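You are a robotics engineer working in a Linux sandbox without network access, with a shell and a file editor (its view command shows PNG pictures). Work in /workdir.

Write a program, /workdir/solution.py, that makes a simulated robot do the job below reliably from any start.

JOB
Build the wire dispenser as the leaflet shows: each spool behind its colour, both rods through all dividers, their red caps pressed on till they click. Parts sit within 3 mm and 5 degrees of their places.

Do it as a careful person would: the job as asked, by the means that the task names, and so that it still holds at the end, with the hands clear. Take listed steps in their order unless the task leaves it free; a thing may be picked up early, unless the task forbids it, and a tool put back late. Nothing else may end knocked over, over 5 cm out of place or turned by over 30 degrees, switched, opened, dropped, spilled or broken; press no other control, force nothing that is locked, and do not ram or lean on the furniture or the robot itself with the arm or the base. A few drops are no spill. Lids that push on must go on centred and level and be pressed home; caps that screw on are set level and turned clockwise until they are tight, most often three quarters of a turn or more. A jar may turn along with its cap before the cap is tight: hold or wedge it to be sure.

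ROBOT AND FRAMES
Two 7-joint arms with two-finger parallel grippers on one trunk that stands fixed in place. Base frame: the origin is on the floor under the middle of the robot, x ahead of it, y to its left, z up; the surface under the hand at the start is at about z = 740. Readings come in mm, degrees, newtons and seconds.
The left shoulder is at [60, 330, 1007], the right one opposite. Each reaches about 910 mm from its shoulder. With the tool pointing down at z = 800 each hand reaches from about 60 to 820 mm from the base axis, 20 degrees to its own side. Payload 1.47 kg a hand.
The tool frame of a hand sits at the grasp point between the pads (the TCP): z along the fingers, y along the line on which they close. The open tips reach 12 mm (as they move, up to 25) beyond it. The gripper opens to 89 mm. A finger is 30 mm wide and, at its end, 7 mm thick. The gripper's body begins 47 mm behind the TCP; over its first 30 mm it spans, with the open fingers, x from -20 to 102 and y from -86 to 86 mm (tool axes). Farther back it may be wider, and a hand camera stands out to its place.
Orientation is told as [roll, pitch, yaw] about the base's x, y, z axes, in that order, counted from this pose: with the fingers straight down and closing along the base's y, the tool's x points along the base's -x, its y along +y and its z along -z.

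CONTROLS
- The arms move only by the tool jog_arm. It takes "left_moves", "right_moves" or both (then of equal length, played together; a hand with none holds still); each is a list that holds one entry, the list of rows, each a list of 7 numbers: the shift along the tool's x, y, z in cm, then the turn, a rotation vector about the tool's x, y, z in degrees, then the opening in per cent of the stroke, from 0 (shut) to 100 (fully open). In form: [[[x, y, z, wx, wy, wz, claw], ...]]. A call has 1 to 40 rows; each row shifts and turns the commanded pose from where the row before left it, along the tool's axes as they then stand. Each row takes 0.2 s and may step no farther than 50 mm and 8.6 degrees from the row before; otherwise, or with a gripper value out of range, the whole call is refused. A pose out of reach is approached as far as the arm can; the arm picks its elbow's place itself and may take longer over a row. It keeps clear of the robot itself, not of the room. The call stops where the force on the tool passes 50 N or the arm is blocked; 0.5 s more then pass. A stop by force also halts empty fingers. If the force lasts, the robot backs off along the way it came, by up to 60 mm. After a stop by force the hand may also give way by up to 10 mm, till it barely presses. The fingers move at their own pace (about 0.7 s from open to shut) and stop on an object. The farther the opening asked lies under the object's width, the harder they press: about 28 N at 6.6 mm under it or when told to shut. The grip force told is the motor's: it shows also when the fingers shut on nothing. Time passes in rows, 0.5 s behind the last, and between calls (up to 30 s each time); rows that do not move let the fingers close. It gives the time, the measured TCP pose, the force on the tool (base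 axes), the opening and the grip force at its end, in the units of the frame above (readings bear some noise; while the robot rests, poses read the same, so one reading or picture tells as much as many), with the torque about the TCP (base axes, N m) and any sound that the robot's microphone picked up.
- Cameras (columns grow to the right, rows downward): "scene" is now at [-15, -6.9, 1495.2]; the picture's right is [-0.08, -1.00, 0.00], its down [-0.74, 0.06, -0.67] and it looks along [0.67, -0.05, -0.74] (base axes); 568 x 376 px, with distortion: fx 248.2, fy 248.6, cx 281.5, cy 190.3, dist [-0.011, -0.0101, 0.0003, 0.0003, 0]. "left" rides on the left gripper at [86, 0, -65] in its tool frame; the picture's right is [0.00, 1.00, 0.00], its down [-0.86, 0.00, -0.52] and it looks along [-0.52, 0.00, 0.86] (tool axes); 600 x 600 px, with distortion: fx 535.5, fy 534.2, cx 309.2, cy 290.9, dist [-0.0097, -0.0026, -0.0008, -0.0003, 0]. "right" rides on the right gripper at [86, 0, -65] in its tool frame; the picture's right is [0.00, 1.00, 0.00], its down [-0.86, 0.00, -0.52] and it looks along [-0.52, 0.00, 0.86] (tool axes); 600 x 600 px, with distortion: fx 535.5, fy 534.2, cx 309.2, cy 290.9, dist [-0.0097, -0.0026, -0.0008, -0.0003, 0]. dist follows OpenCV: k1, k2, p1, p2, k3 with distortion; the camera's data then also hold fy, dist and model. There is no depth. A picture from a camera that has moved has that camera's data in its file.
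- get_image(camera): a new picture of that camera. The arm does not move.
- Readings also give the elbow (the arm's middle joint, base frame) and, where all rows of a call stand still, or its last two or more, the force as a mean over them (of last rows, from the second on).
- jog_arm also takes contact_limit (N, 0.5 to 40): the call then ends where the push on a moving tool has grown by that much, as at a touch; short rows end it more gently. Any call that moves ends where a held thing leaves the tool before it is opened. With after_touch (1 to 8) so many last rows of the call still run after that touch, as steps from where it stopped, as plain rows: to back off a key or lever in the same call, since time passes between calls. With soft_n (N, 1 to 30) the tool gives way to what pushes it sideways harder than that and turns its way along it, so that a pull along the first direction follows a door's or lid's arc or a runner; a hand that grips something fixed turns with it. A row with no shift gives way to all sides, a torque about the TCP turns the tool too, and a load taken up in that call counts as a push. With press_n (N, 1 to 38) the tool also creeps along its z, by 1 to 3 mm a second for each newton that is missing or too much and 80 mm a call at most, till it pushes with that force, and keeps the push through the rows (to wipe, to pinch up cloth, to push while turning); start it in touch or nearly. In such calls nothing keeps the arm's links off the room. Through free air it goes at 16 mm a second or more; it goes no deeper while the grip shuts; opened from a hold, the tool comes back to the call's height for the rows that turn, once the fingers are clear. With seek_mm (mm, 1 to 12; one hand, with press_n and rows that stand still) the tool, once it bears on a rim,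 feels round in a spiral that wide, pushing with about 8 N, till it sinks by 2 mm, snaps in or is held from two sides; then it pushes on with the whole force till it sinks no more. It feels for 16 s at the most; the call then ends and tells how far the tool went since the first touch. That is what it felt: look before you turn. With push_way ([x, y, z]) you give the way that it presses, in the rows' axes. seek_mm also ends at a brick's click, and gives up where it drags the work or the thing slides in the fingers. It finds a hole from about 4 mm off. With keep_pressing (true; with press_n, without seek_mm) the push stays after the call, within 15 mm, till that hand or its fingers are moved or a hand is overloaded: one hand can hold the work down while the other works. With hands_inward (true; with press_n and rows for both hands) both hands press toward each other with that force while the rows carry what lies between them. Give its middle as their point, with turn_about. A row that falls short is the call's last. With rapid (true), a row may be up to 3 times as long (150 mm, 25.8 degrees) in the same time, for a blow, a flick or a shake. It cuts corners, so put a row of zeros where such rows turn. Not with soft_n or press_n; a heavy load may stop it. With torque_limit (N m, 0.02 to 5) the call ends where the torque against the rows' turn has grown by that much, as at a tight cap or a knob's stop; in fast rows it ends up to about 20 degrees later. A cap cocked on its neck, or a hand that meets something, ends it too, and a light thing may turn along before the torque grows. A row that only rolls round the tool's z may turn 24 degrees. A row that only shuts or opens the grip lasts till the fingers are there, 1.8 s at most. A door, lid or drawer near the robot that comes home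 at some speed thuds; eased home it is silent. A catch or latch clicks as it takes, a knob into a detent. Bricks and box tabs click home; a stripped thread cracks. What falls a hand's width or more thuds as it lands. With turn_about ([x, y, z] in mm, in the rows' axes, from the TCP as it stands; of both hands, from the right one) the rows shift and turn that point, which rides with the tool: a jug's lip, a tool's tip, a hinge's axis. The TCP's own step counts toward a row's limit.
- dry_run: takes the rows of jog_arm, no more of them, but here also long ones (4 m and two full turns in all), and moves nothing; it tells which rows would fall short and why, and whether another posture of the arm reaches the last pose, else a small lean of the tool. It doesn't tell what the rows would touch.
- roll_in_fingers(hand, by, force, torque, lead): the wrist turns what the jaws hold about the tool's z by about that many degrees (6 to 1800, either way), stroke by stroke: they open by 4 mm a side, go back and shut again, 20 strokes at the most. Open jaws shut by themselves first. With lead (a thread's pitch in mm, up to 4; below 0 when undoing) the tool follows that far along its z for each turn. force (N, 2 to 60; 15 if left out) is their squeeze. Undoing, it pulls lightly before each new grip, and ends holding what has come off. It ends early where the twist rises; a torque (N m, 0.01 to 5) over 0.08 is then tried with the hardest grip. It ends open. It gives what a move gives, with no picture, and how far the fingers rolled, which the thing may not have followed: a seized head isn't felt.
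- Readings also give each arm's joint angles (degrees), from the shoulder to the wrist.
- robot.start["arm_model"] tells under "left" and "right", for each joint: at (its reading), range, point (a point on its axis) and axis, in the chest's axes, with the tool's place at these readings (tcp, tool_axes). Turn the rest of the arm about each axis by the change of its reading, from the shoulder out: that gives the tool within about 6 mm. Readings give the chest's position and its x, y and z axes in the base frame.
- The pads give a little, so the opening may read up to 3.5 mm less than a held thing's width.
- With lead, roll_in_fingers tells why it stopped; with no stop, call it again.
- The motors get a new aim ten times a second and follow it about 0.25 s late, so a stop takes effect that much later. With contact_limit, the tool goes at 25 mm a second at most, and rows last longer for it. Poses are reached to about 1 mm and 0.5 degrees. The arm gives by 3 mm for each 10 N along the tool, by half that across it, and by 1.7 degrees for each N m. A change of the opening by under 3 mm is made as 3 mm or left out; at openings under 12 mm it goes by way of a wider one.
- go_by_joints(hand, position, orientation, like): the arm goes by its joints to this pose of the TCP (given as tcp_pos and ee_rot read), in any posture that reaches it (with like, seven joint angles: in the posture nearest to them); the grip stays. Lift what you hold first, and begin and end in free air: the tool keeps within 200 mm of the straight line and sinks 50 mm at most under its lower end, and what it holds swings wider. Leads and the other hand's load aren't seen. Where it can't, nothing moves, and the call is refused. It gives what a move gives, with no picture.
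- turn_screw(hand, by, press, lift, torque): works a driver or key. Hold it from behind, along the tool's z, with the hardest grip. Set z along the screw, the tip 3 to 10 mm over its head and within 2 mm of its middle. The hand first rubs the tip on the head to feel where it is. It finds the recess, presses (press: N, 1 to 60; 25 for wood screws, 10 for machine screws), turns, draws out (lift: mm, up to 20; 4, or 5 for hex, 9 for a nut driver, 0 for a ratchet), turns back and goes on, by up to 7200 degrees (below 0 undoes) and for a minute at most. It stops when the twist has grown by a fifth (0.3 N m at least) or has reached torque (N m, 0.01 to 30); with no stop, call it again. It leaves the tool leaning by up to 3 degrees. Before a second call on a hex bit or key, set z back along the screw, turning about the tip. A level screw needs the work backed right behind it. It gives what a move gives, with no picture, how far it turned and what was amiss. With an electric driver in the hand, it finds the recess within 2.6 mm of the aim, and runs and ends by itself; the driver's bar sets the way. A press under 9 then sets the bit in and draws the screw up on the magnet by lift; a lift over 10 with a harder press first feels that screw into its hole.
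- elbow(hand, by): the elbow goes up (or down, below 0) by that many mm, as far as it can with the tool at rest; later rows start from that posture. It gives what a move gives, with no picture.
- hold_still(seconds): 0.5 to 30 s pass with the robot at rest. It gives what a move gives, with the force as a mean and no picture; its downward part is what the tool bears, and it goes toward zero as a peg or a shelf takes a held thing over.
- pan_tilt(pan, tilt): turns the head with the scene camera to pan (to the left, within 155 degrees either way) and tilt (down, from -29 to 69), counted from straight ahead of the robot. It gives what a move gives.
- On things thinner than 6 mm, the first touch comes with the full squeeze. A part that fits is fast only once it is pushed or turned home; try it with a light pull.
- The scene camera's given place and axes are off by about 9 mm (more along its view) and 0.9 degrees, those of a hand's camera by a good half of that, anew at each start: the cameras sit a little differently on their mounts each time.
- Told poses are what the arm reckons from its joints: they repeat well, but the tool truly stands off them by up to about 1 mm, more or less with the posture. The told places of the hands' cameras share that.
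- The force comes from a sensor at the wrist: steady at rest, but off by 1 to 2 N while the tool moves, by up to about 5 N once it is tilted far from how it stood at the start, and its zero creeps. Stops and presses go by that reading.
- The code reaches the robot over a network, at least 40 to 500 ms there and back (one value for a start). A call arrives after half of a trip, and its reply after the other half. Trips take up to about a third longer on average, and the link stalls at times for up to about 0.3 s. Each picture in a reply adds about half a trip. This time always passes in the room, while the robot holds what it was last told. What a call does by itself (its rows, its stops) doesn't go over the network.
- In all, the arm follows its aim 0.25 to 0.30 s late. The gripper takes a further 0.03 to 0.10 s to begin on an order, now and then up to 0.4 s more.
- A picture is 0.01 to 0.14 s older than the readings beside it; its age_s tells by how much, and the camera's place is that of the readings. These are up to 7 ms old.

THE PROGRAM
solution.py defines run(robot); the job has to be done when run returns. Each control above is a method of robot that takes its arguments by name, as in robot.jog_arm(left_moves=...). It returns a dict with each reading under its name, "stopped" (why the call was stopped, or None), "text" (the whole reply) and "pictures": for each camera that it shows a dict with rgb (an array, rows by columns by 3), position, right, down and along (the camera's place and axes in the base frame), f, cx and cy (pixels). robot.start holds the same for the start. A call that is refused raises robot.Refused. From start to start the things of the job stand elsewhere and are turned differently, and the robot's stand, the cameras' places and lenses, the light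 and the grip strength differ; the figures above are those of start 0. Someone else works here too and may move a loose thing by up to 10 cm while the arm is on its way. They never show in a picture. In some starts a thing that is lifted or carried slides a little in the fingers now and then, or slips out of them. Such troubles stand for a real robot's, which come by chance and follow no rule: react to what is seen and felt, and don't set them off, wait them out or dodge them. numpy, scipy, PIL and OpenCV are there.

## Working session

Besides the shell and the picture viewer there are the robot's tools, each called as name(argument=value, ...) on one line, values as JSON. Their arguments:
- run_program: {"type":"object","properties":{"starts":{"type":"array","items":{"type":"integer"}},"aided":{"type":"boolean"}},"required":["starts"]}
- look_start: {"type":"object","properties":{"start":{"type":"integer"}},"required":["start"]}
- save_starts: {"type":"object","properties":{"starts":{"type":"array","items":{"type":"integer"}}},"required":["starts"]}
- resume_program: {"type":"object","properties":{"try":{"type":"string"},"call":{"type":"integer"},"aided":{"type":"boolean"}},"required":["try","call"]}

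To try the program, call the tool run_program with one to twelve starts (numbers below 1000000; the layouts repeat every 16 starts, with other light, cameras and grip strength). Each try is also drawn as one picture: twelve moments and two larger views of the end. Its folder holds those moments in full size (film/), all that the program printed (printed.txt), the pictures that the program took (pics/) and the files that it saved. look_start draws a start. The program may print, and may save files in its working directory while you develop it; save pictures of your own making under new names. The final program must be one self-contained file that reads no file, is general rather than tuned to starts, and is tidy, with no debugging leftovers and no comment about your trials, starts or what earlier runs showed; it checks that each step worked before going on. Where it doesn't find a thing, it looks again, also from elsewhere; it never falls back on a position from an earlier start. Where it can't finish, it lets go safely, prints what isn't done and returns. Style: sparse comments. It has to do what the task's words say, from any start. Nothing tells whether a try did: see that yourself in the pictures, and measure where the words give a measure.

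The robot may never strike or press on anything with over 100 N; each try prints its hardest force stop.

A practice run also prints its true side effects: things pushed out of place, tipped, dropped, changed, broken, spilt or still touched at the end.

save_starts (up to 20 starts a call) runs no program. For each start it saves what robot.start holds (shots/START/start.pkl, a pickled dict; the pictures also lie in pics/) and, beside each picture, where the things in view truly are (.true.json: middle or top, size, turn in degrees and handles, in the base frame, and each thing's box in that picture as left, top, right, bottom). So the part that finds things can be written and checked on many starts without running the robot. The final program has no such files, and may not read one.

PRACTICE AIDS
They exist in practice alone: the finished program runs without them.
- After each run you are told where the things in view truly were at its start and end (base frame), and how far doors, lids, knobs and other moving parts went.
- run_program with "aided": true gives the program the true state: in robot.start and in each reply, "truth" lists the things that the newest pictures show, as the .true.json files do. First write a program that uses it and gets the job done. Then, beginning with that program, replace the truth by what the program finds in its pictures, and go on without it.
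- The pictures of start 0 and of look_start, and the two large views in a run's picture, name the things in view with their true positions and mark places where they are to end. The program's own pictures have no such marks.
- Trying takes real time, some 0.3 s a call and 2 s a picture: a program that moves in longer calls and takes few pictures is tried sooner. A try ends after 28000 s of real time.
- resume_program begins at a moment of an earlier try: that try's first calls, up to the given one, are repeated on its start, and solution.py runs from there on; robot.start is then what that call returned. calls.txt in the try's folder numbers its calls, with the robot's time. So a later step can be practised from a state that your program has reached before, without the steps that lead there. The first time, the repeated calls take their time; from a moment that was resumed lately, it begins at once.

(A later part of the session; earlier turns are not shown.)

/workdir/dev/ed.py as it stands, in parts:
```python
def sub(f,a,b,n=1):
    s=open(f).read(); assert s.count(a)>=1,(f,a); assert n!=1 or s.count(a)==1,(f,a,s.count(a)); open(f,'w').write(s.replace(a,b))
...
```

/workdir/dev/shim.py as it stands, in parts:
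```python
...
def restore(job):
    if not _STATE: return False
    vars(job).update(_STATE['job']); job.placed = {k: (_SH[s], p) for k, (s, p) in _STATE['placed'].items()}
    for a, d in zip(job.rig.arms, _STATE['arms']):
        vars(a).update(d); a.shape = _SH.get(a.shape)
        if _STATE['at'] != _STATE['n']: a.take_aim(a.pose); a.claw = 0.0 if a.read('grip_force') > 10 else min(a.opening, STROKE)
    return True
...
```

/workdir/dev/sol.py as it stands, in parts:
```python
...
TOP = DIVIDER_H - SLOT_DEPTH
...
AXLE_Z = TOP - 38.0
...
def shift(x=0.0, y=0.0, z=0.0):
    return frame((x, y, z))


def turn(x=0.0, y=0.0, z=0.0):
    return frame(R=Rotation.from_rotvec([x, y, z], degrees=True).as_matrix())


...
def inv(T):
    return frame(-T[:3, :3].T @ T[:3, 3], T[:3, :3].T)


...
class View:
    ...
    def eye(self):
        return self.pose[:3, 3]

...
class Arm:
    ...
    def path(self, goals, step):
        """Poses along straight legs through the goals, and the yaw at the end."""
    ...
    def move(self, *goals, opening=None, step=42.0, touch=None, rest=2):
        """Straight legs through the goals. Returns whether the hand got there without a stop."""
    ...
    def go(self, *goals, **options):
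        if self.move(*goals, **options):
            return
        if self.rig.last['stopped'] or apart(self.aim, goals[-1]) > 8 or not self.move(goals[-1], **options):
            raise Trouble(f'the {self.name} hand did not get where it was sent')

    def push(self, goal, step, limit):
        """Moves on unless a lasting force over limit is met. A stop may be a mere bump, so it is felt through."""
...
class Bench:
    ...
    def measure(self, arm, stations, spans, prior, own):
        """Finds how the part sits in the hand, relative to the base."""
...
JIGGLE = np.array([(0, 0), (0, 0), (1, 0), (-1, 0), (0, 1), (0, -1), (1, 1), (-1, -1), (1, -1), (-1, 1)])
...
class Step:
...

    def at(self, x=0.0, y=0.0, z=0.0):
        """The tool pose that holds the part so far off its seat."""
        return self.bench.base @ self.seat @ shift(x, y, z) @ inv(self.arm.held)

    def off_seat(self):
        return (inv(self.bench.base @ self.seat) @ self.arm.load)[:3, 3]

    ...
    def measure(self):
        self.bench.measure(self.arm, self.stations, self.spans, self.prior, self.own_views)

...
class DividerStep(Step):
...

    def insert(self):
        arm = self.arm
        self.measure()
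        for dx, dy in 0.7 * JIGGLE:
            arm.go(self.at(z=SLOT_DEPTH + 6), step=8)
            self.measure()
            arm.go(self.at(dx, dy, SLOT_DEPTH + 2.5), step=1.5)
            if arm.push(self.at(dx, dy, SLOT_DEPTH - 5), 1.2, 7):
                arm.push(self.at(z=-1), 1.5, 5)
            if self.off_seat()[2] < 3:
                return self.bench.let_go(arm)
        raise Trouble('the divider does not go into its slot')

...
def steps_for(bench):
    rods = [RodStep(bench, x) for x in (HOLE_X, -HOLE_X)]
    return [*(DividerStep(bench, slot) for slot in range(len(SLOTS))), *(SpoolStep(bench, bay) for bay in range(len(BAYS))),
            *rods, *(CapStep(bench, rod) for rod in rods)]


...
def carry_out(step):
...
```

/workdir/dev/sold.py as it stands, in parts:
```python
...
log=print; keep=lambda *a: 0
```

```bash
cd /workdir && ls; ls runs 2>/dev/null | tail -20; cat dev/lg.sh dev/km.py dev/shim.py resume.sh build.sh dev/x_probe.py dev/x_drop.py
```

```text
build.sh
dev
pics
resume.sh
runs
shots
solution.py
src
src_bak_012
src_bak_016
start0
012_start24
012_start25
012_start26
012_start27
013_start16
014_start21
015_start27
016_start18
016_start20
016_start22
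016_start26
017_start18
018_start18
019_start18
020_start17
020_start19
020_start24
020_start26
020_start27
020_start7
#!/bin/bash
# lg.sh run 'from' 'to' : compact log
sed -n "/$2/,/${3:-ZZZZ}/p" /workdir/runs/$1/log.txt | grep -v ' pic \|register\|^      k\|^sighted' | sed 's/ elb \[[^]]*\] j7 [-0-9]* t [0-9.]*//; s/the force on the tool changed by as much.*/TOUCH/; s/, / /g; s/hardest press of base trunk or arm so far/HP/' | cut -c1-${W:-200}
import sys,cv2,numpy as np,glob
# km.py run scale cols k-numbers...
run,sc,cols=sys.argv[1],float(sys.argv[2]),int(sys.argv[3]); ims=[]
for k in sys.argv[4:]:
    if k[0]=='p':
        f=glob.glob(f'/workdir/runs/{run}/pics/{int(k[1:]):03d}_*.png')[0]; im=cv2.imread(f); im=(np.clip(im/np.percentile(im,99.5),0,1)**0.75*255).astype(np.uint8); im=cv2.resize(im,(600,600))
    else: im=cv2.imread(glob.glob(f'/workdir/runs/{run}/k{int(k):03d}_*.jpg')[0])
    for x in range(0,im.shape[1],600):
        t=im[:,x:x+600].copy(); cv2.putText(t,k,(4,20),0,0.7,(0,255,255),2); ims.append(t)
while len(ims)%cols: ims.append(ims[0]*0)
im=np.vstack([np.hstack(ims[i:i+cols]) for i in range(0,len(ims),cols)])
cv2.imwrite('/workdir/pics/m1.png',cv2.resize(im,None,fx=sc,fy=sc,interpolation=cv2.INTER_AREA))

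# ---- development shim
import pickle as _pk, time as _time
_LOG = open('log.txt', 'w')
np.set_printoptions(precision=2, suppress=True, linewidth=170)
def log(*a): print(' '.join(str(x) for x in a).replace('np.float64', ''), file=_LOG, flush=True)
_SH = dict(BASE=BASE, DIVIDER=DIVIDER, SPOOL=SPOOL, ROD=ROD, CAP=CAP); _NM = {v: k for k, v in _SH.items()}
_STATE = globals().get('_STATE')
def snapshot(job, *tag):
    n = job.rig.robot.n; log('==', *tag, 'call', n)
    st = dict(n=n, model=job.rig.robot.start['arm_model'], job={k: v for k, v in vars(job).items() if k not in ('rig', 'left', 'right', 'placed', 'sighted', 'prepare')},
              placed={k: (_NM[s], p) for k, (s, p) in job.placed.items()},
              arms=[{k: (_NM.get(v) if k == 'shape' else v) for k, v in vars(a).items() if k not in ('rig', 'chain')} for a in job.rig.arms], last={k: v for k, v in job.rig.last.items() if k != 'pictures'})
    _pk.dump(st, open(f'state_{n}.pkl', 'wb'))
def restore(job):
    if not _STATE: return False
    vars(job).update(_STATE['job']); job.placed = {k: (_SH[s], p) for k, (s, p) in _STATE['placed'].items()}
    for a, d in zip(job.rig.arms, _STATE['arms']):
        vars(a).update(d); a.shape = _SH.get(a.shape)
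        if _STATE['at'] != _STATE['n']: a.take_aim(a.pose); a.claw = 0.0 if a.read('grip_force') > 10 else min(a.opening, STROKE)
    return True
_KEPT = [0]
def keep(tag, views, shape, pose, parts):
    _KEPT[0] += 1; ims = []
    for v in views:
        im = (np.clip(v.rgb / np.percentile(v.rgb, 99.5), 0, 1) ** 0.75 * 255).astype(np.uint8)
        for sh, at, so, good in ([(Group(parts, (BASE, DIVIDER)), np.eye(4), shape.solid(pose, 3), (0, 255, 255))] if parts else []) + [(shape, pose, solids_of(parts), (0, 255, 0))]:
            P, T = visible_edges(sh, v, at, so)
            if not len(P): continue
            _, _, found, off = find_edges(sh, v, at, P, T, 3)
            for q, ok in zip(v.project(apply(at, P)), found & (abs(off) < 1.3)):
                cv2.circle(im, tuple(int(c) for c in np.round(q * 16)), 14, good if ok else (255, 0, 255), -1, cv2.LINE_AA, 4)
        ims.append(im)
    cv2.imwrite(f'k{_KEPT[0]:03d}_{tag}.jpg', np.hstack(ims)[..., ::-1], [cv2.IMWRITE_JPEG_QUALITY, 88]); log(f'      k{_KEPT[0]:03d}')
class _Rec:
    def __init__(s, robot):
        s._r = robot; s.start = robot.start; s.Refused = robot.Refused; s.n = 0; s.pics = 0
        
        if _STATE: s.start = dict(_STATE['last'], **{k: v for k, v in robot.start.items() if k != 'pictures'}); s.start['arm_model'] = _STATE['model']; s.n = _STATE['at']
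        s._f = open('replies.pkl', 'wb'); s._dump('start', {}, s.start)
    def _dump(s, name, kw, r):
        r = dict(r)
        if r.get('pictures'): r['pictures'] = {c: {k: v for k, v in p.items() if k != 'rgb'} for c, p in r['pictures'].items()}
        _pk.dump((name, kw, r), s._f); s._f.flush()
    def __getattr__(s, name):
        def f(**kw):
            r = getattr(s._r, name)(**kw); s.n += 1; s._dump(name, kw, r)
            if name == 'get_image':
                s.pics += 1; log(f'  #{s.n} pic {s.pics}', kw['camera'])
            elif 'time_s' in r:
                for h in ('left', 'right'):
                    if h + '_moves' in kw or kw.get('hand') == h:
                        ex = [l for l in r['text'].split('\n') if not l.startswith(('left_', 'right_', 'chest', 'head', 'time_s', 'stops so')) and 'joints allow' not in l]
                        log(f'  #{s.n} {h[0]}', r[h+'_tcp_pos'], r[h+'_ee_rot'], 'F', r[h+'_ft_force'], 'op', r[h+'_opening'], r[h+'_grip_force'], 'elb', [int(x) for x in r[h+'_elbow']], 'j7', int(r[h+'_joint angles'][6]), 't', r['time_s'], ' | '.join(ex)[:230])
            return r
        return f
_run = run
def run(robot):
    try: _run(_Rec(robot))
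    except Exception as e:
        import traceback; log(traceback.format_exc()); print('FAILED', repr(e))
        if not isinstance(e, Trouble): raise
#!/bin/bash
# resume.sh run call [extra files]: development build that starts from the last saved state before that call
cd /workdir; r=$1; n=$2; shift; shift
python3 - $r $n > /tmp/state.py <<'P'
import sys,glob,pickle
r,n=sys.argv[1],int(sys.argv[2])
k=max(m for m in (int(f.split('_')[-1][:-4]) for f in glob.glob(f'runs/{r}/state_*.pkl')) if m<=n)
print('import pickle as _p\n_STATE = _p.loads(%r); _STATE["at"] = %d' % (open(f'runs/{r}/state_{k}.pkl','rb').read(), n))
P
./build.sh "$@" /tmp/state.py
#!/bin/bash
# build.sh [extra files]: development build; build.sh final: the program alone
cd /workdir
cat src/*.py | grep -v '#dbg$' > dev/sol.py; (cat src/*.py; echo 'log=print; keep=lambda *a: 0') > dev/sold.py
if [ "$1" = final ]; then cp dev/sol.py solution.py; else cat src/*.py "$@" dev/shim.py > solution.py; fi
python3 -m py_compile solution.py && rm -rf __pycache__
def run(robot):
    b = Bench(robot); restore(b); arm = b.right
    p0 = arm.pose
    for dx, dz in ((0, 0), (0, 1), (0, 2), (0, 3), (0, 4), (1.5, 1.5), (-1.5, 1.5), (3, 1.5), (-3, 1.5), (0, -1), (0, 0)):
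        arm.move(shift(dx, -2, dz) @ p0, step=2, rest=4); arm.move(shift(dx, 0, dz) @ p0, step=2, rest=4)
        f0, t0 = np.array(arm.read('mean force')), np.array(arm.read('torque'))
        print('probe', dx, dz, arm.read('tcp_pos'), arm.read('ee_rot'))
        for y in (2, 4, 5, 6, 7, 8, 9, 10, 11, 12, 13, 14, 16, 18):
            path, _ = arm.path([shift(dx, y, dz) @ p0], 3); arm.aim = path[-1]
            b.rig.call('jog_arm', right_moves=[arm.rows(path + path[-1:] * 4)])
            f, t = np.array(arm.read('mean force')) - f0, np.array(arm.read('torque')) - t0
            print('  ', y, np.round(arm.pose[:3, 3] - p0[:3, 3], 1), arm.read('ee_rot'), 'F', np.round(f, 2), 'T', np.round(t, 2))
            if f[1] < -3.5: break
        arm.move(shift(dx, -2, dz) @ p0, step=2)
def run(robot):
    import pickle
    b = Bench(robot); restore(b)
    rng = np.random.default_rng(int(abs(b.left.mount[0, 3]) * 1000)); data = []
    for step in steps_for(b):
        try:
            step.fetch(); arm = step.arm
            p = arm.aim.copy(); p[2, 3] = 937 if step.shape is DIVIDER else 900 if step.shape is SPOOL else 838
            arm.go(p)
            way = (b.base[:3, 3] - p[:3, 3]) * (1, 1, 0) * rng.uniform(0.1, 0.8) + np.r_[rng.normal(0, 15, 2), 0]
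            arm.shape = arm.held = None
            goal = shift(*way) @ p @ turn(*rng.normal(0, 4, 3))
            path, arm.yaw = arm.path([goal], 30); rows = arm.rows(path)
            rows += [[0] * 6 + [60.0]] * 3
            for r in rows[-4:]: r[6] = 60.0
            b.rig.call('jog_arm', **{arm.name + '_moves': [rows]}); arm.claw = 0.6 * STROKE; arm.take_aim(arm.pose)
            b.rig.call('hold_still', seconds=2)
            at = arm.pose[:3, 3]; n = b.rig.robot.pics
            for yaw, slant in ((180, 5), (180, 28), (130, 22)): b.look_at(arm, (*at[:2], 760), 370, yaw * arm.side, slant)
            data.append((step.name, n, at)); pickle.dump(data, open('data.pkl', 'wb'))
        except Trouble as t: print(step.name, t)
```

```bash
cd /workdir && W=170 dev/lg.sh 020_start7 '== the green spool' '== the' | head -60; grep -n "k0" runs/020_start7/log.txt | sed -n 1,200p | tr '\n' ' ' | cut -c1-1500; grep -n "^==" runs/020_start7/log.txt
```

```text
== the green spool call 319
  #320 r [625.0 -232.4 918.7] [0.0 26.2 -179.5] F [-0.2 -1.1 0.2] op 88.7 0.1 
  #321 r [680.0 -410.7 918.1] [0.1 23.1 -179.6] F [-0.2 -0.8 0.3] op 88.7 0.0 
  near [ 699.12 -410.01  769.69   -0.29   -0.      0.12] 0.96
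  #323 r [697.5 -409.5 855.2] [0.3 6.0 -180.0] F [-0.4 -0.1 0.2] op 36.0 0.0 
  hover [ 699.17 -409.91  770.13   -0.12    0.      0.22] [0.96 0.97]
  #325 r [697.1 -410.2 847.4] [-0.1 5.9 -179.7] F [-0.2 -0.4 0.1] op 36.0 0.0 
  #326 r [697.6 -410.3 809.8] [0.0 5.9 -179.8] F [-0.4 -0.4 0.5] op 36.0 0.0 
  #327 r [697.7 -410.3 810.0] [0.1 5.9 -179.8] F [-0.4 -0.2 0.6] op 24.8 27.9 
  #328 r [698.3 -410.4 827.8] [0.0 5.9 -179.8] F [-0.3 -0.3 -0.5] op 24.8 27.8 
  #329 r [698.0 -410.3 918.4] [0.0 5.8 -179.8] F [-0.5 -0.3 -0.9] op 24.8 28.3 
  #330 r [627.6 -163.3 918.5] [0.1 5.9 -179.9] F [-0.1 -0.7 -0.4] op 24.8 28.0 
  #331 r [586.8 -21.0 919.0] [0.1 5.9 -179.7] F [-0.4 -0.3 -0.4] op 24.8 27.9 
  #332 l [528.8 201.5 998.3] [0.0 -5.7 -131.5] F [-0.7 -0.3 0.0] op 88.7 0.1 
  #333 l [587.9 118.3 980.6] [0.0 -22.9 -89.8] F [-0.3 -0.5 0.4] op 88.7 0.0 
  #335 r [587.1 -20.7 910.4] [0.1 5.9 -179.8] F [-0.4 -0.2 -0.4] op 24.8 27.4 
   held [-0.33 -0.68  0.3   0.02  0.    0.42] at [  0.08  -1.06 109.42   0.02  -0.     0.34] [(0.84) (0.89)]
  #338 r [587.3 -20.5 897.4] [0.1 5.9 -179.8] F [-0.5 -0.3 -0.2] op 24.8 27.4 
   held [-0.11 -0.14 -0.22 -0.02  0.   -0.19] at [ 0.35 -0.83 96.2   0.   -0.    0.15] [(0.86) (0.92)]
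  #341 r [587.5 -19.6 893.8] [0.1 5.9 -179.8] F [-0.2 -0.3 -0.1] op 24.8 27.6 
   entry [ 0.55  0.06 62.6 ]
  #342 r [587.2 -18.8 892.2] [0.0 5.9 -179.7] F [-0.4 -0.3 0.8] op 24.8 28.2 stopped in row 5 (right hand): TOUCH
    feel [-0.2  0.   0.9] 12.0
  #343 r [587.4 -20.2 892.2] [0.0 5.9 -179.8] F [-0.5 -0.2 2.7] op 24.8 28.2 
    feel [-0.3  0.1  2.8] 11.1
  #344 r [587.4 -20.0 892.2] [-0.1 5.9 -179.7] F [-1.0 -0.3 4.3] op 24.8 27.3 
    feel [-0.8  0.   4.4] 9.9
   ended [ 0.45 -0.19 60.99]
  #345 r [586.8 -19.4 897.3] [0.1 5.9 -179.7] F [-0.3 -0.3 -0.3] op 24.8 27.0 
   held [ 0.18 -0.13  0.5  -0.17 -0.    0.21] at [-0.13  0.06 96.6  -0.16 -0.    0.45] [(0.87) (0.84)]
  #348 r [586.9 -19.4 893.5] [0.1 5.9 179.7] F [-0.4 -0.1 -0.1] op 24.8 27.8 
   entry [-0.03  0.05 62.8 ]
  #349 r [587.3 -18.6 892.4] [0.0 5.9 179.8] F [-0.6 -0.2 0.7] op 24.8 27.9 stopped in row 4 (right hand): TOUCH
    feel [-0.2 -0.1  0.8] 12.7
  #350 r [587.4 -19.7 892.3] [0.0 5.9 179.8] F [-1.0 0.0 2.5] op 24.8 27.6 
    feel [-0.6  0.1  2.6] 11.8
  #351 r [587.4 -19.5 892.3] [-0.1 5.9 179.8] F [-1.3 -0.2 4.2] op 24.8 28.1 
    feel [-0.9 -0.1  4.3] 10.6
   ended [ 0.47  0.08 61.6 ]
  #352 r [587.4 -20.0 897.4] [0.1 5.9 179.7] F [-0.4 -0.4 -0.1] op 24.8 28.3 
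   held [-0.1   0.2  -0.67 -0.1  -0.    0.13] at [ 0.28 -0.33 96.03 -0.27  0.   -0.04] [(0.91) (0.84)]
  #355 r [587.2 -19.0 894.3] [0.1 5.9 179.7] F [-0.2 -0.2 -0.1] op 24.8 28.4 
   entry [ 0.09  0.67 62.93]
  #356 r [587.6 -18.3 892.5] [0.0 5.9 179.8] F [-0.6 -0.3 0.8] op 24.8 28.5 stopped in row 5 (right hand): TOUCH
    feel [-0.4 -0.1  0.9] 12.1
  #357 r [587.5 -19.2 892.3] [-0.1 5.9 179.7] F [-0.7 0.0 2.5] op 24.8 27.8 
    feel [-0.5  0.2  2.6] 11.2
  #358 r [587.4 -19.0 892.2] [-0.1 6.0 179.8] F [-1.1 -0.3 4.0] op 24.8 27.6 
    feel [-0.9 -0.1  4.1] 10.0
   ended [ 0.36  0.81 60.83]
  #359 r [587.3 -20.0 897.5] [-0.4 5.8 179.7] F [-0.2 -0.2 -0.3] op 24.8 27.7 
   held [-0.09 -0.15  0.08 -0.02  0.   -0.18] at [ 0.31 -0.02 96.21  0.21  0.1  -0.16] [(0.9) (0.87)]
  #362 r [586.5 -20.8 894.3] [-0.4 5.8 179.7] F [-0.2 -0.2 -0.3] op 24.8 27.5 
   entry [-0.49 -0.82 63.01]
  #363 r [587.2 -20.6 892.3] [-0.4 5.8 179.6] F [0.0 -0.2 0.7] op 24.8 27.8 stopped in row 5 (right hand): TOUCH
    feel [0.2 0.  1. ] 12.0
  #364 r [587.2 -20.5 892.2] [-0.5 5.9 179.7] F [-0.3 -0.2 2.5] op 24.8 27.2 
    feel [-0.1  0.   2.8] 11.1
  #365 r [587.3 -20.3 892.2] [-0.5 5.9 179.7] F [-0.6 -0.2 4.1] op 24.8 28.4 
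    feel [-0.4  0.   4.4] 9.9
84:      k001 101:      k002 108:      k003 125:      k004 133:      k005 157:      k006 165:      k007 183:      k008 190:      k009 207:      k010 215:      k011 233:      k012 241:      k013 258:      k014 267:      k015 285:      k016 293:      k017 324:      k018 333:      k019 351:      k020 358:      k021 382:      k022 398:      k023 416:      k024 423:      k025 440:      k026 449:      k027 466:      k028 473:      k029 490:      k030 499:      k031 517:      k032 524:      k033 540:      k034 556:      k035 572:      k036 588:      k037 604:      k038 620:      k039 634:      k040 650:      k041 666:      k042 690:      k043 697:      k044 711:      k045 727:      k046 743:      k047 757:      k048 773:      k049 790:      k050 798:      k051 815:      k052 822:      k053 839:      k054 848:      k055 865:      k056 872:      k057 889:      k058 901:      k059 916:      k060 924:      k061 948:      k062 958:      k063 974:      k064 983:      k065 1007:      k066 1025:      k067 1044:      k068 1051:      k069 1091:      k070 1106:      k071 1124:      k072 1131:      k073 1180:      k074 
73:== divider 1 call 61
126:== divider 2 call 94
158:== divider 3 call 116
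208:== divider 4 call 147
259:== divider 5 call 178
325:== divider 6 call 216
383:== the red spool call 251
441:== the yellow spool call 288
491:== the green spool call 319
791:== the blue spool call 463
840:== the black spool call 493
890:== the rear rod call 524
950:== the front rod call 565
1009:== the cap of the rear rod call 604
1092:== the cap of the front rod call 654
```

```bash
cd /workdir && python3 dev/km.py 020_start7 1.0 2 32 && cp pics/m1.png pics/m2.png && python3 dev/km.py 020_start7 1.0 2 47;  W=170 dev/lg.sh 020_start7 '== the green spool' '== the blue' | grep 'entry\|ended\|!\|held' | cut -c1-120 | tail -42
```

```text
   ended [ 0.36  0.81 60.83]
   held [-0.09 -0.15  0.08 -0.02  0.   -0.18] at [ 0.31 -0.02 96.21  0.21  0.1  -0.16] [(0.9) (0.87)]
   entry [-0.49 -0.82 63.01]
   ended [ 0.38 -0.25 60.91]
   held [-0.03  0.   -0.46 -0.09  0.   -0.04] at [-0.11  0.19 96.26  0.12  0.1  -0.22] [(0.88) (0.82)]
   entry [-0.14  0.49 62.76]
   ended [-0.23  1.63 60.46]
   held [0.54 0.2  0.68 0.   0.   0.03] at [-0.41  0.27 96.84 -0.18  0.1  -0.02] [(0.83) (0.84)]
   entry [-0.22 -0.43 62.84]
   ended [ 0.55 -0.79 61.14]
   held [-0.28 -0.43 -0.11  0.01  0.    0.03] at [-0.46 -0.63 96.23 -0.17  0.1   0.03] [(0.86) (0.84)]
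   entry [-0.25  0.37 62.63]
   ended [ 0.52  1.13 61.03]
   held [-0.17  0.29  0.13  0.16 -0.   -0.12] at [-0.49  0.03 96.26 -0.    0.1  -0.09] [(0.85) (0.87)]
   entry [-0.03 -0.87 63.06]
   ended [ 0.38  0.16 61.16]
   held [ 0.26  0.06 -0.12 -0.11 -0.    0.2 ] at [-0.39 -0.18 96.14 -0.11  0.1   0.1 ] [(0.86) (0.87)]
   entry [-0.02  0.92 63.14]
   ended [ 0.32  1.12 61.14]
   held [ 0.45  0.01  0.06 -0.1  -0.    0.13] at [-0.6  -0.63 95.9  -0.01 -0.1   0.3 ] [(0.86) (0.84)]
   entry [-0.4  -0.54 63.  ]
   ended [ 0.2  -0.77 60.9 ]
  !! Trouble('the spool does not go into its notches')
   held [-0.29 -0.03 -0.34 -0.03 -0.   -0.01] at [ -0.14  -0.46 109.66  -0.04  -0.1   -0.24] [(0.82) (0.82)]
   held [-0.62 -0.45  0.11 -0.   -0.   -0.17] at [-0.33 -0.5  97.47 -0.04 -0.1  -0.4 ] [(0.82) (0.86)]
   entry [-0.03 -0.09 62.47]
   ended [ 0.25  0.18 60.88]
   held [ 0.35  0.24  0.12 -0.01 -0.   -0.02] at [ 0.24 -0.1  96.49 -0.05 -0.1   0.08] [(0.88) (0.95)]
   entry [ 0.34 -0.1  62.99]
   ended [ 0.4   0.6  60.69]
   held [-0.09  0.42  0.36 -0.14 -0.   -0.26] at [ 0.1   0.36 96.74 -0.09  0.3  -0.28] [(0.89) (0.87)]
   entry [-0.    0.26 62.94]
   ended [-0.16  0.81 61.24]
   held [ 0.37 -0.4  -0.1  -0.   -0.    0.1 ] at [-0.73 -0.14 95.94  0.01  0.1   0.34] [(0.88) (0.82)]
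   entry [-0.44 -0.46 63.04]
   ended [-0.04 -0.59 61.24]
   held [-0.68  0.31 -0.01 -0.12 -0.   -0.3 ] at [-0.28  0.42 96.64 -0.11  0.1  -0.45] [(0.82) (0.82)]
   entry [-0.18  0.73 62.94]
   ended [ 0.16  1.44 61.34]
   held [ 0.54  0.16 -0.08  0.1  -0.    0.2 ] at [ 0.2  -0.17 96.06  0.09 -0.01  0.24] [(0.88) (0.84)]
   entry [ 0.19 -1.07 62.66]
   ended [ 0.1   0.03 25.36]
```

View /workdir/pics/m2.png

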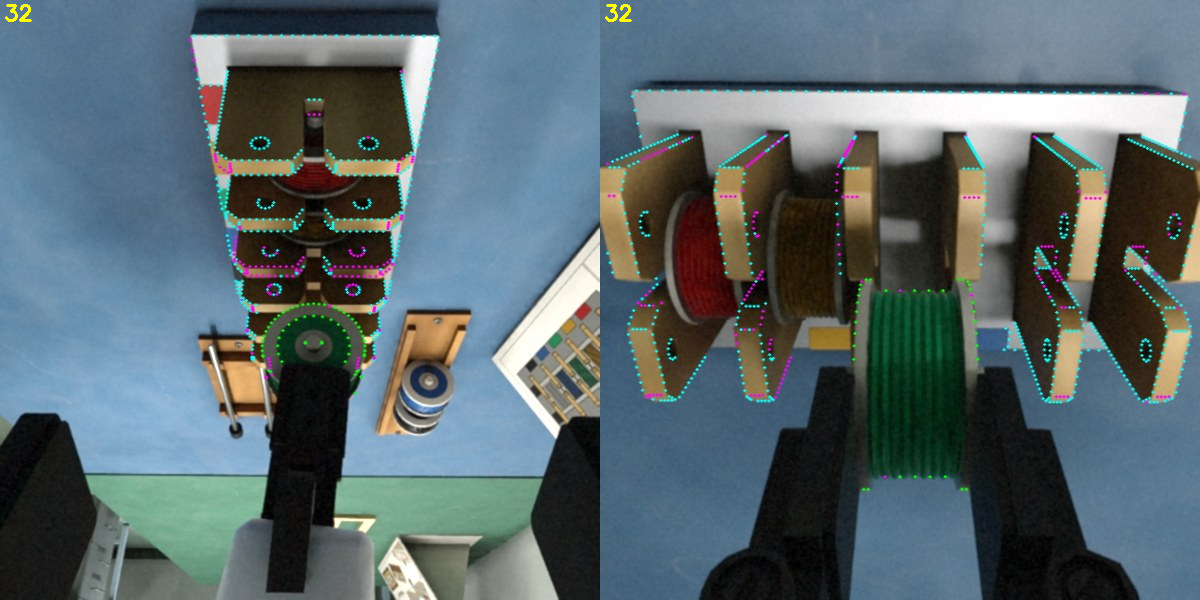

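```bash
cd /workdir && ls runs/020_start7 | grep -v '^k0\|^k1\|^state' ; ls runs/020_start7/film | head -20; cat runs/020_start7/printed.txt | head -30; grep -h seated runs/020_start*/log.txt | cut -c1-80 | head -50
```

```text
calls.txt
film
film.png
log.txt
pics
printed.txt
replies.pkl
solution.py
00_0s.png
01_51s.png
02_87s.png
03_139s.png
04_197s.png
05_306s.png
06_423s.png
07_614s.png
08_718s.png
09_889s.png
10_1050s.png
11_1232s.png
TROUBLE divider 2 a part slipped out of the left hand
TROUBLE the green spool the spool does not go into its notches
   seated [ 0.21 -0.61  0.07 -0.27 -0.05  0.03] 0.78
   seated [ 0.54 -0.39  0.06 -0.15 -0.1   0.1 ] 0.77
   seated [-0.06 -0.41 -0.23 -0.19 -0.47  0.27] 0.75
   seated [ 0.1  -0.27  0.24 -0.19 -0.3   0.23] 0.76
   seated [ 0.11 -0.53  0.04 -0.25  0.    0.13] 0.78
   seated [ 0.39 -0.76 -0.01 -0.51  0.19  0.15] 0.85
   seated [ 0.72 -0.68 -0.71 -0.52  0.    0.2 ] 0.98
   seated [ 0.27  0.86 -0.42  0.32 -0.    0.43] 0.95
   seated [ 0.56  1.51 -0.25  0.62 -0.    0.17] 1.0
   seated [ 0.41  0.63 -0.08 -0.22 -0.   -0.73] 0.98
   seated [ 0.45 -0.05 -0.66  0.08  0.   -1.37] 0.96
   seated [ 0.53 -0.31 -0.25  0.01  0.    0.01] 1.0
   seated [-0.24 -1.28 -0.13  0.01  0.    0.  ] 0.94
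   seated [-0.42  1.11  0.23  0.02  0.   -0.02] 1.0
   seated [-0.17 -0.96 -0.12 -0.17  0.   -0.21] 1.0
   seated [ 0.72 -0.4   0.24 -0.16 -0.14 -0.09] 0.77
   seated [ 0.55 -0.48 -0.21 -0.13 -0.35  0.16] 0.82
   seated [ 0.52 -0.48 -0.2  -0.26 -0.35  0.19] 0.82
   seated [ 0.13 -0.18  0.06 -0.16 -0.56  0.22] 0.8
   seated [ 0.75  0.07  0.44  0.19 -0.47  0.19] 0.84
   seated [ 0.61 -0.63  0.04 -0.35 -0.24  0.17] 0.87
   seated [ 0.78  0.71 -0.46  0.51 -0.    0.11] 1.0
   seated [ 0.92  0.78 -0.23  0.08 -0.    0.11] 1.0
   seated [ 0.71  0.73 -0.15  0.04  0.   -0.32] 0.98
   seated [ 0.85  0.29 -0.11  0.04 -0.    0.06] 1.0
   seated [ 0.44 -0.01 -0.05 -0.92 -0.   -0.94] 0.9
   seated [-0.15 -3.42 -0.14  0.01  0.   -0.01] 0.97
   seated [-0.01  0.   -0.11  0.    0.   -0.  ] 0.7
   seated [ 0.36 -2.94 -0.1   0.01  0.    0.01] 0.94
   seated [ 0.43  0.   -0.17  0.   -0.    0.01] 0.7
   seated [-0.18  0.66  0.33  0.12 -0.   -0.12] 1.0
   seated [-0.6  -0.81 -0.13 -0.03 -0.    0.16] 1.0
   seated [ 0.26 -0.31  0.07  0.05 -0.   -0.07] 0.83
   seated [ 0.51 -0.1  -0.06 -0.   -0.37  0.01] 0.82
   seated [ 0.68 -0.21 -0.16 -0.06 -0.37  0.25] 0.83
   seated [ 0.63 -0.14 -0.09  0.01 -0.48 -0.  ] 0.81
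   seated [-0.18 -0.2  -0.08  0.03 -0.45  0.14] 0.79
   seated [ 0.88  0.09  0.23  0.06 -0.53  0.55] 0.84
   seated [ 0.36  0.33 -0.35 -0.39  0.   -1.26] 0.95
   seated [ 0.86  0.95 -0.2   0.08 -0.    0.08] 0.96
   seated [ 0.49  1.32 -0.36  0.63 -0.    0.25] 1.0
   seated [ 0.4   0.92 -0.37  0.85 -0.    1.29] 0.99
   seated [ 0.7   0.82 -0.6   0.11 -0.   -0.57] 0.91
   seated [ 0.26  0.64 -0.   -0.01  0.   -0.01] 0.94
   seated [ 0.19  1.44 -0.33  0.    0.    0.01] 0.84
   seated [-0.54  1.3   0.07  0.04 -0.    0.14] 1.0
   seated [-0.53 -0.26 -0.09 -0.17 -0.    0.07] 0.98
   seated [ 0.71 -0.17  0.18  0.06 -0.14 -0.09] 0.84
   seated [ 0.54 -0.1  -0.22  0.07 -0.4   0.09] 0.86
   seated [ 0.75  1.07 -3.22  3.96 -0.54  0.02] 0.39
```

```bash
cd /workdir && cat dev/ed.py && python3 - <<'E'
import sys; sys.path.insert(0,'dev')
from ed import *
sub(J,'''        for dx, dy in 0.7 * JIGGLE:
            arm.go(self.at(z=rim + 4), step=8)
            self.measure()
            start = self.at(0, dx or dy, rim)
            arm.go(start, step=1.5)
            log('   entry', self.off_seat()) #dbg
''','''        for dy, tipped in ((0, False), (0, True), (1, True), (-1, False), (0, True), (2, True)):
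            arm.go(self.at(z=rim + 4), step=8)
            self.measure()
            start = self.at(z=rim)
            if tipped:
                self.widen_bay(dy)
            else:
                arm.go(self.at(0, dy, rim), step=1.5)
            log('   entry', self.off_seat()) #dbg
''')
sub(J,'''    def insert(self):
        arm, bench, rim = self.arm, self.bench, TOP + 25 - AXLE_Z
''','''    def widen_bay(self, dy):
        """The spool next door may hold the left divider aslant. The left flange dips in first and pushes it back."""
        def foot_at(y, z, tilt):
            return self.at(0, y, TOP - AXLE_Z + z, turn(x=-tilt) @ shift(0, -12.5, 25))

        self.watcher.go(self.watcher.aim @ shift(z=-60))
        self.arm.go(foot_at(8, 3, 14), step=3)
        log('   tipped', self.off_seat()) #dbg
        if self.arm.push(foot_at(8, -5, 14), 1.2, 3):
            self.arm.push(foot_at(13.2 + dy, -5, 14), 1.2, 3)
            self.arm.move(foot_at(13.2 + dy, -5, 0), step=1.5, touch=4)

    def insert(self):
        arm, bench, rim = self.arm, self.bench, TOP + 25 - AXLE_Z
''')
sub(J,'''    def at(self, x=0.0, y=0.0, z=0.0):
        """The tool pose that holds the part so far off its seat."""
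        return self.bench.base @ self.seat @ shift(x, y, z) @ inv(self.arm.held)
''','''    def at(self, x=0.0, y=0.0, z=0.0, tilt=np.eye(4)):
        """The tool pose that holds the part so far off its seat."""
        return self.bench.base @ self.seat @ shift(x, y, z) @ tilt @ inv(self.arm.held)
''')
E
cat > dev/x_one.py <<'E'
def run(robot):
    b = Bench(robot); restore(b); n = 0
    for step in steps_for(b):
        if step.name in b.placed: continue
        log('==', step.name); carry_out(step); b.placed[step.name] = (step.shape, step.seat); n += 1
        if n >= NSTEPS: break
NSTEPS = 3
E
./resume.sh 020_start7 319 dev/x_one.py
```

```text
def sub(f,a,b,n=1):
    s=open(f).read(); assert s.count(a)>=1,(f,a); assert n!=1 or s.count(a)==1,(f,a,s.count(a)); open(f,'w').write(s.replace(a,b))
G,S,V,F,T,A,B,R,J=['/workdir/src/'+x+'.py' for x in '10_geom 20_shapes 30_view 40_find 45_stray 50_arm 60_bench 65_rescue 70_job'.split()]
```

resume_program(try="020_start7", call=319)

```text
start 7: the program ran to its end; ended at 785 s after 132 calls; force stops 0; side effects: none; picture: runs/021_start7/film.png
truly, at the start (base frame, mm): plywood divider middle [698.0, 373.0, 787.0], turned -90.0 degrees; plywood divider middle [698.0, 336.0, 787.0], turned -90.0 degrees; plywood divider middle [698.0, 299.0, 787.0], turned -90.0 degrees; plywood divider middle [698.0, 262.0, 787.0], turned -90.0 degrees; plywood divider middle [698.0, 225.0, 787.0], turned -90.0 degrees; plywood divider middle [698.0, 188.0, 787.0], turned -90.0 degrees; red spool middle [699.0, -360.0, 771.0], turned -180.0 degrees; yellow spool middle [699.0, -210.0, 771.0], turned -180.0 degrees; green spool middle [699.0, -410.0, 771.0], turned -180.0 degrees; blue spool middle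 [699.0, -260.0, 771.0], turned -180.0 degrees; black spool middle [699.0, -310.0, 771.0], turned -180.0 degrees; locking rod middle [497.0, -305.0, 761.0], turned 0.0 degrees; locking rod middle [539.0, -305.0, 761.0], turned -180.0 degrees; rod cap middle [503.0, 250.0, 758.0], turned -173.0 degrees; rod cap middle [547.0, 250.0, 758.0], turned -173.0 degrees; dispenser base middle [588.0, -20.0, 751.0], turned -90.0 degrees
truly, at the end (base frame, mm): plywood divider middle [588.0, -108.0, 789.0], turned -90.0 degrees; plywood divider middle [588.0, -72.0, 789.0], turned -90.0 degrees; plywood divider middle [588.0, -37.0, 789.0], turned -90.0 degrees; plywood divider middle [588.0, -2.0, 789.0], turned -90.0 degrees; plywood divider middle [588.0, 33.0, 789.0], turned -90.0 degrees; plywood divider middle [588.0, 68.0, 789.0], turned -90.0 degrees; red spool middle [588.0, 50.0, 792.0], turned -180.0 degrees; yellow spool middle [589.0, 15.0, 792.0], turned 180.0 degrees; green spool middle [589.0, -20.0, 792.0], turned 179.0 degrees; blue spool middle [589.0, -54.0, 792.0], turned -180.0 degrees; black spool middle [589.0, -89.0, 792.0], turned -179.0 degrees; locking rod middle [497.0, -305.0, 761.0], turned 0.0 degrees; locking rod middle [539.0, -305.0, 761.0], turned -180.0 degrees; rod cap middle [503.0, 250.0, 758.0], turned -173.0 degrees; rod cap middle [547.0, 250.0, 758.0], turned -173.0 degrees; dispenser base middle [588.0, -20.0, 751.0], turned -90.0 degrees
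```

```bash
cd /workdir && W=150 dev/lg.sh 021_start7 '== the green spool' | grep  'entry\|ended\|!\|tipped\|==\|seated\|feel'
```

```text
== the green spool
   entry [ 0.75  0.39 62.78]
    feel [-0.1  0.2  0.8] 12.0
    feel [-0.3 -0.1  3. ] 11.1
    feel [-0.7  0.2  4.5] 9.9
   ended [ 1.1   1.33 61.09]
   tipped [ 0.21  1.81 68.31]
   entry [ 0.77  0.88 58.44]
   ended [ 0.12 -0.57 25.06]
   seated [ 0.47  0.17 -0.29  0.5   0.   -1.13] 0.99
== the blue spool
   entry [ 0.27 -0.07 62.42]
   ended [-0.13 -0.12 25.22]
   seated [ 0.63  0.56 -0.44 -0.08 -0.    0.06] 0.96
== the black spool
   entry [ 0.75 -0.05 62.74]
   ended [ 0.28  0.18 24.24]
   seated [ 0.9   0.72  0.07  0.19 -0.    0.19] 0.91
```

```bash
cd /workdir && ./build.sh && cp -r src src_bak_021
```

```text
(no output)
```

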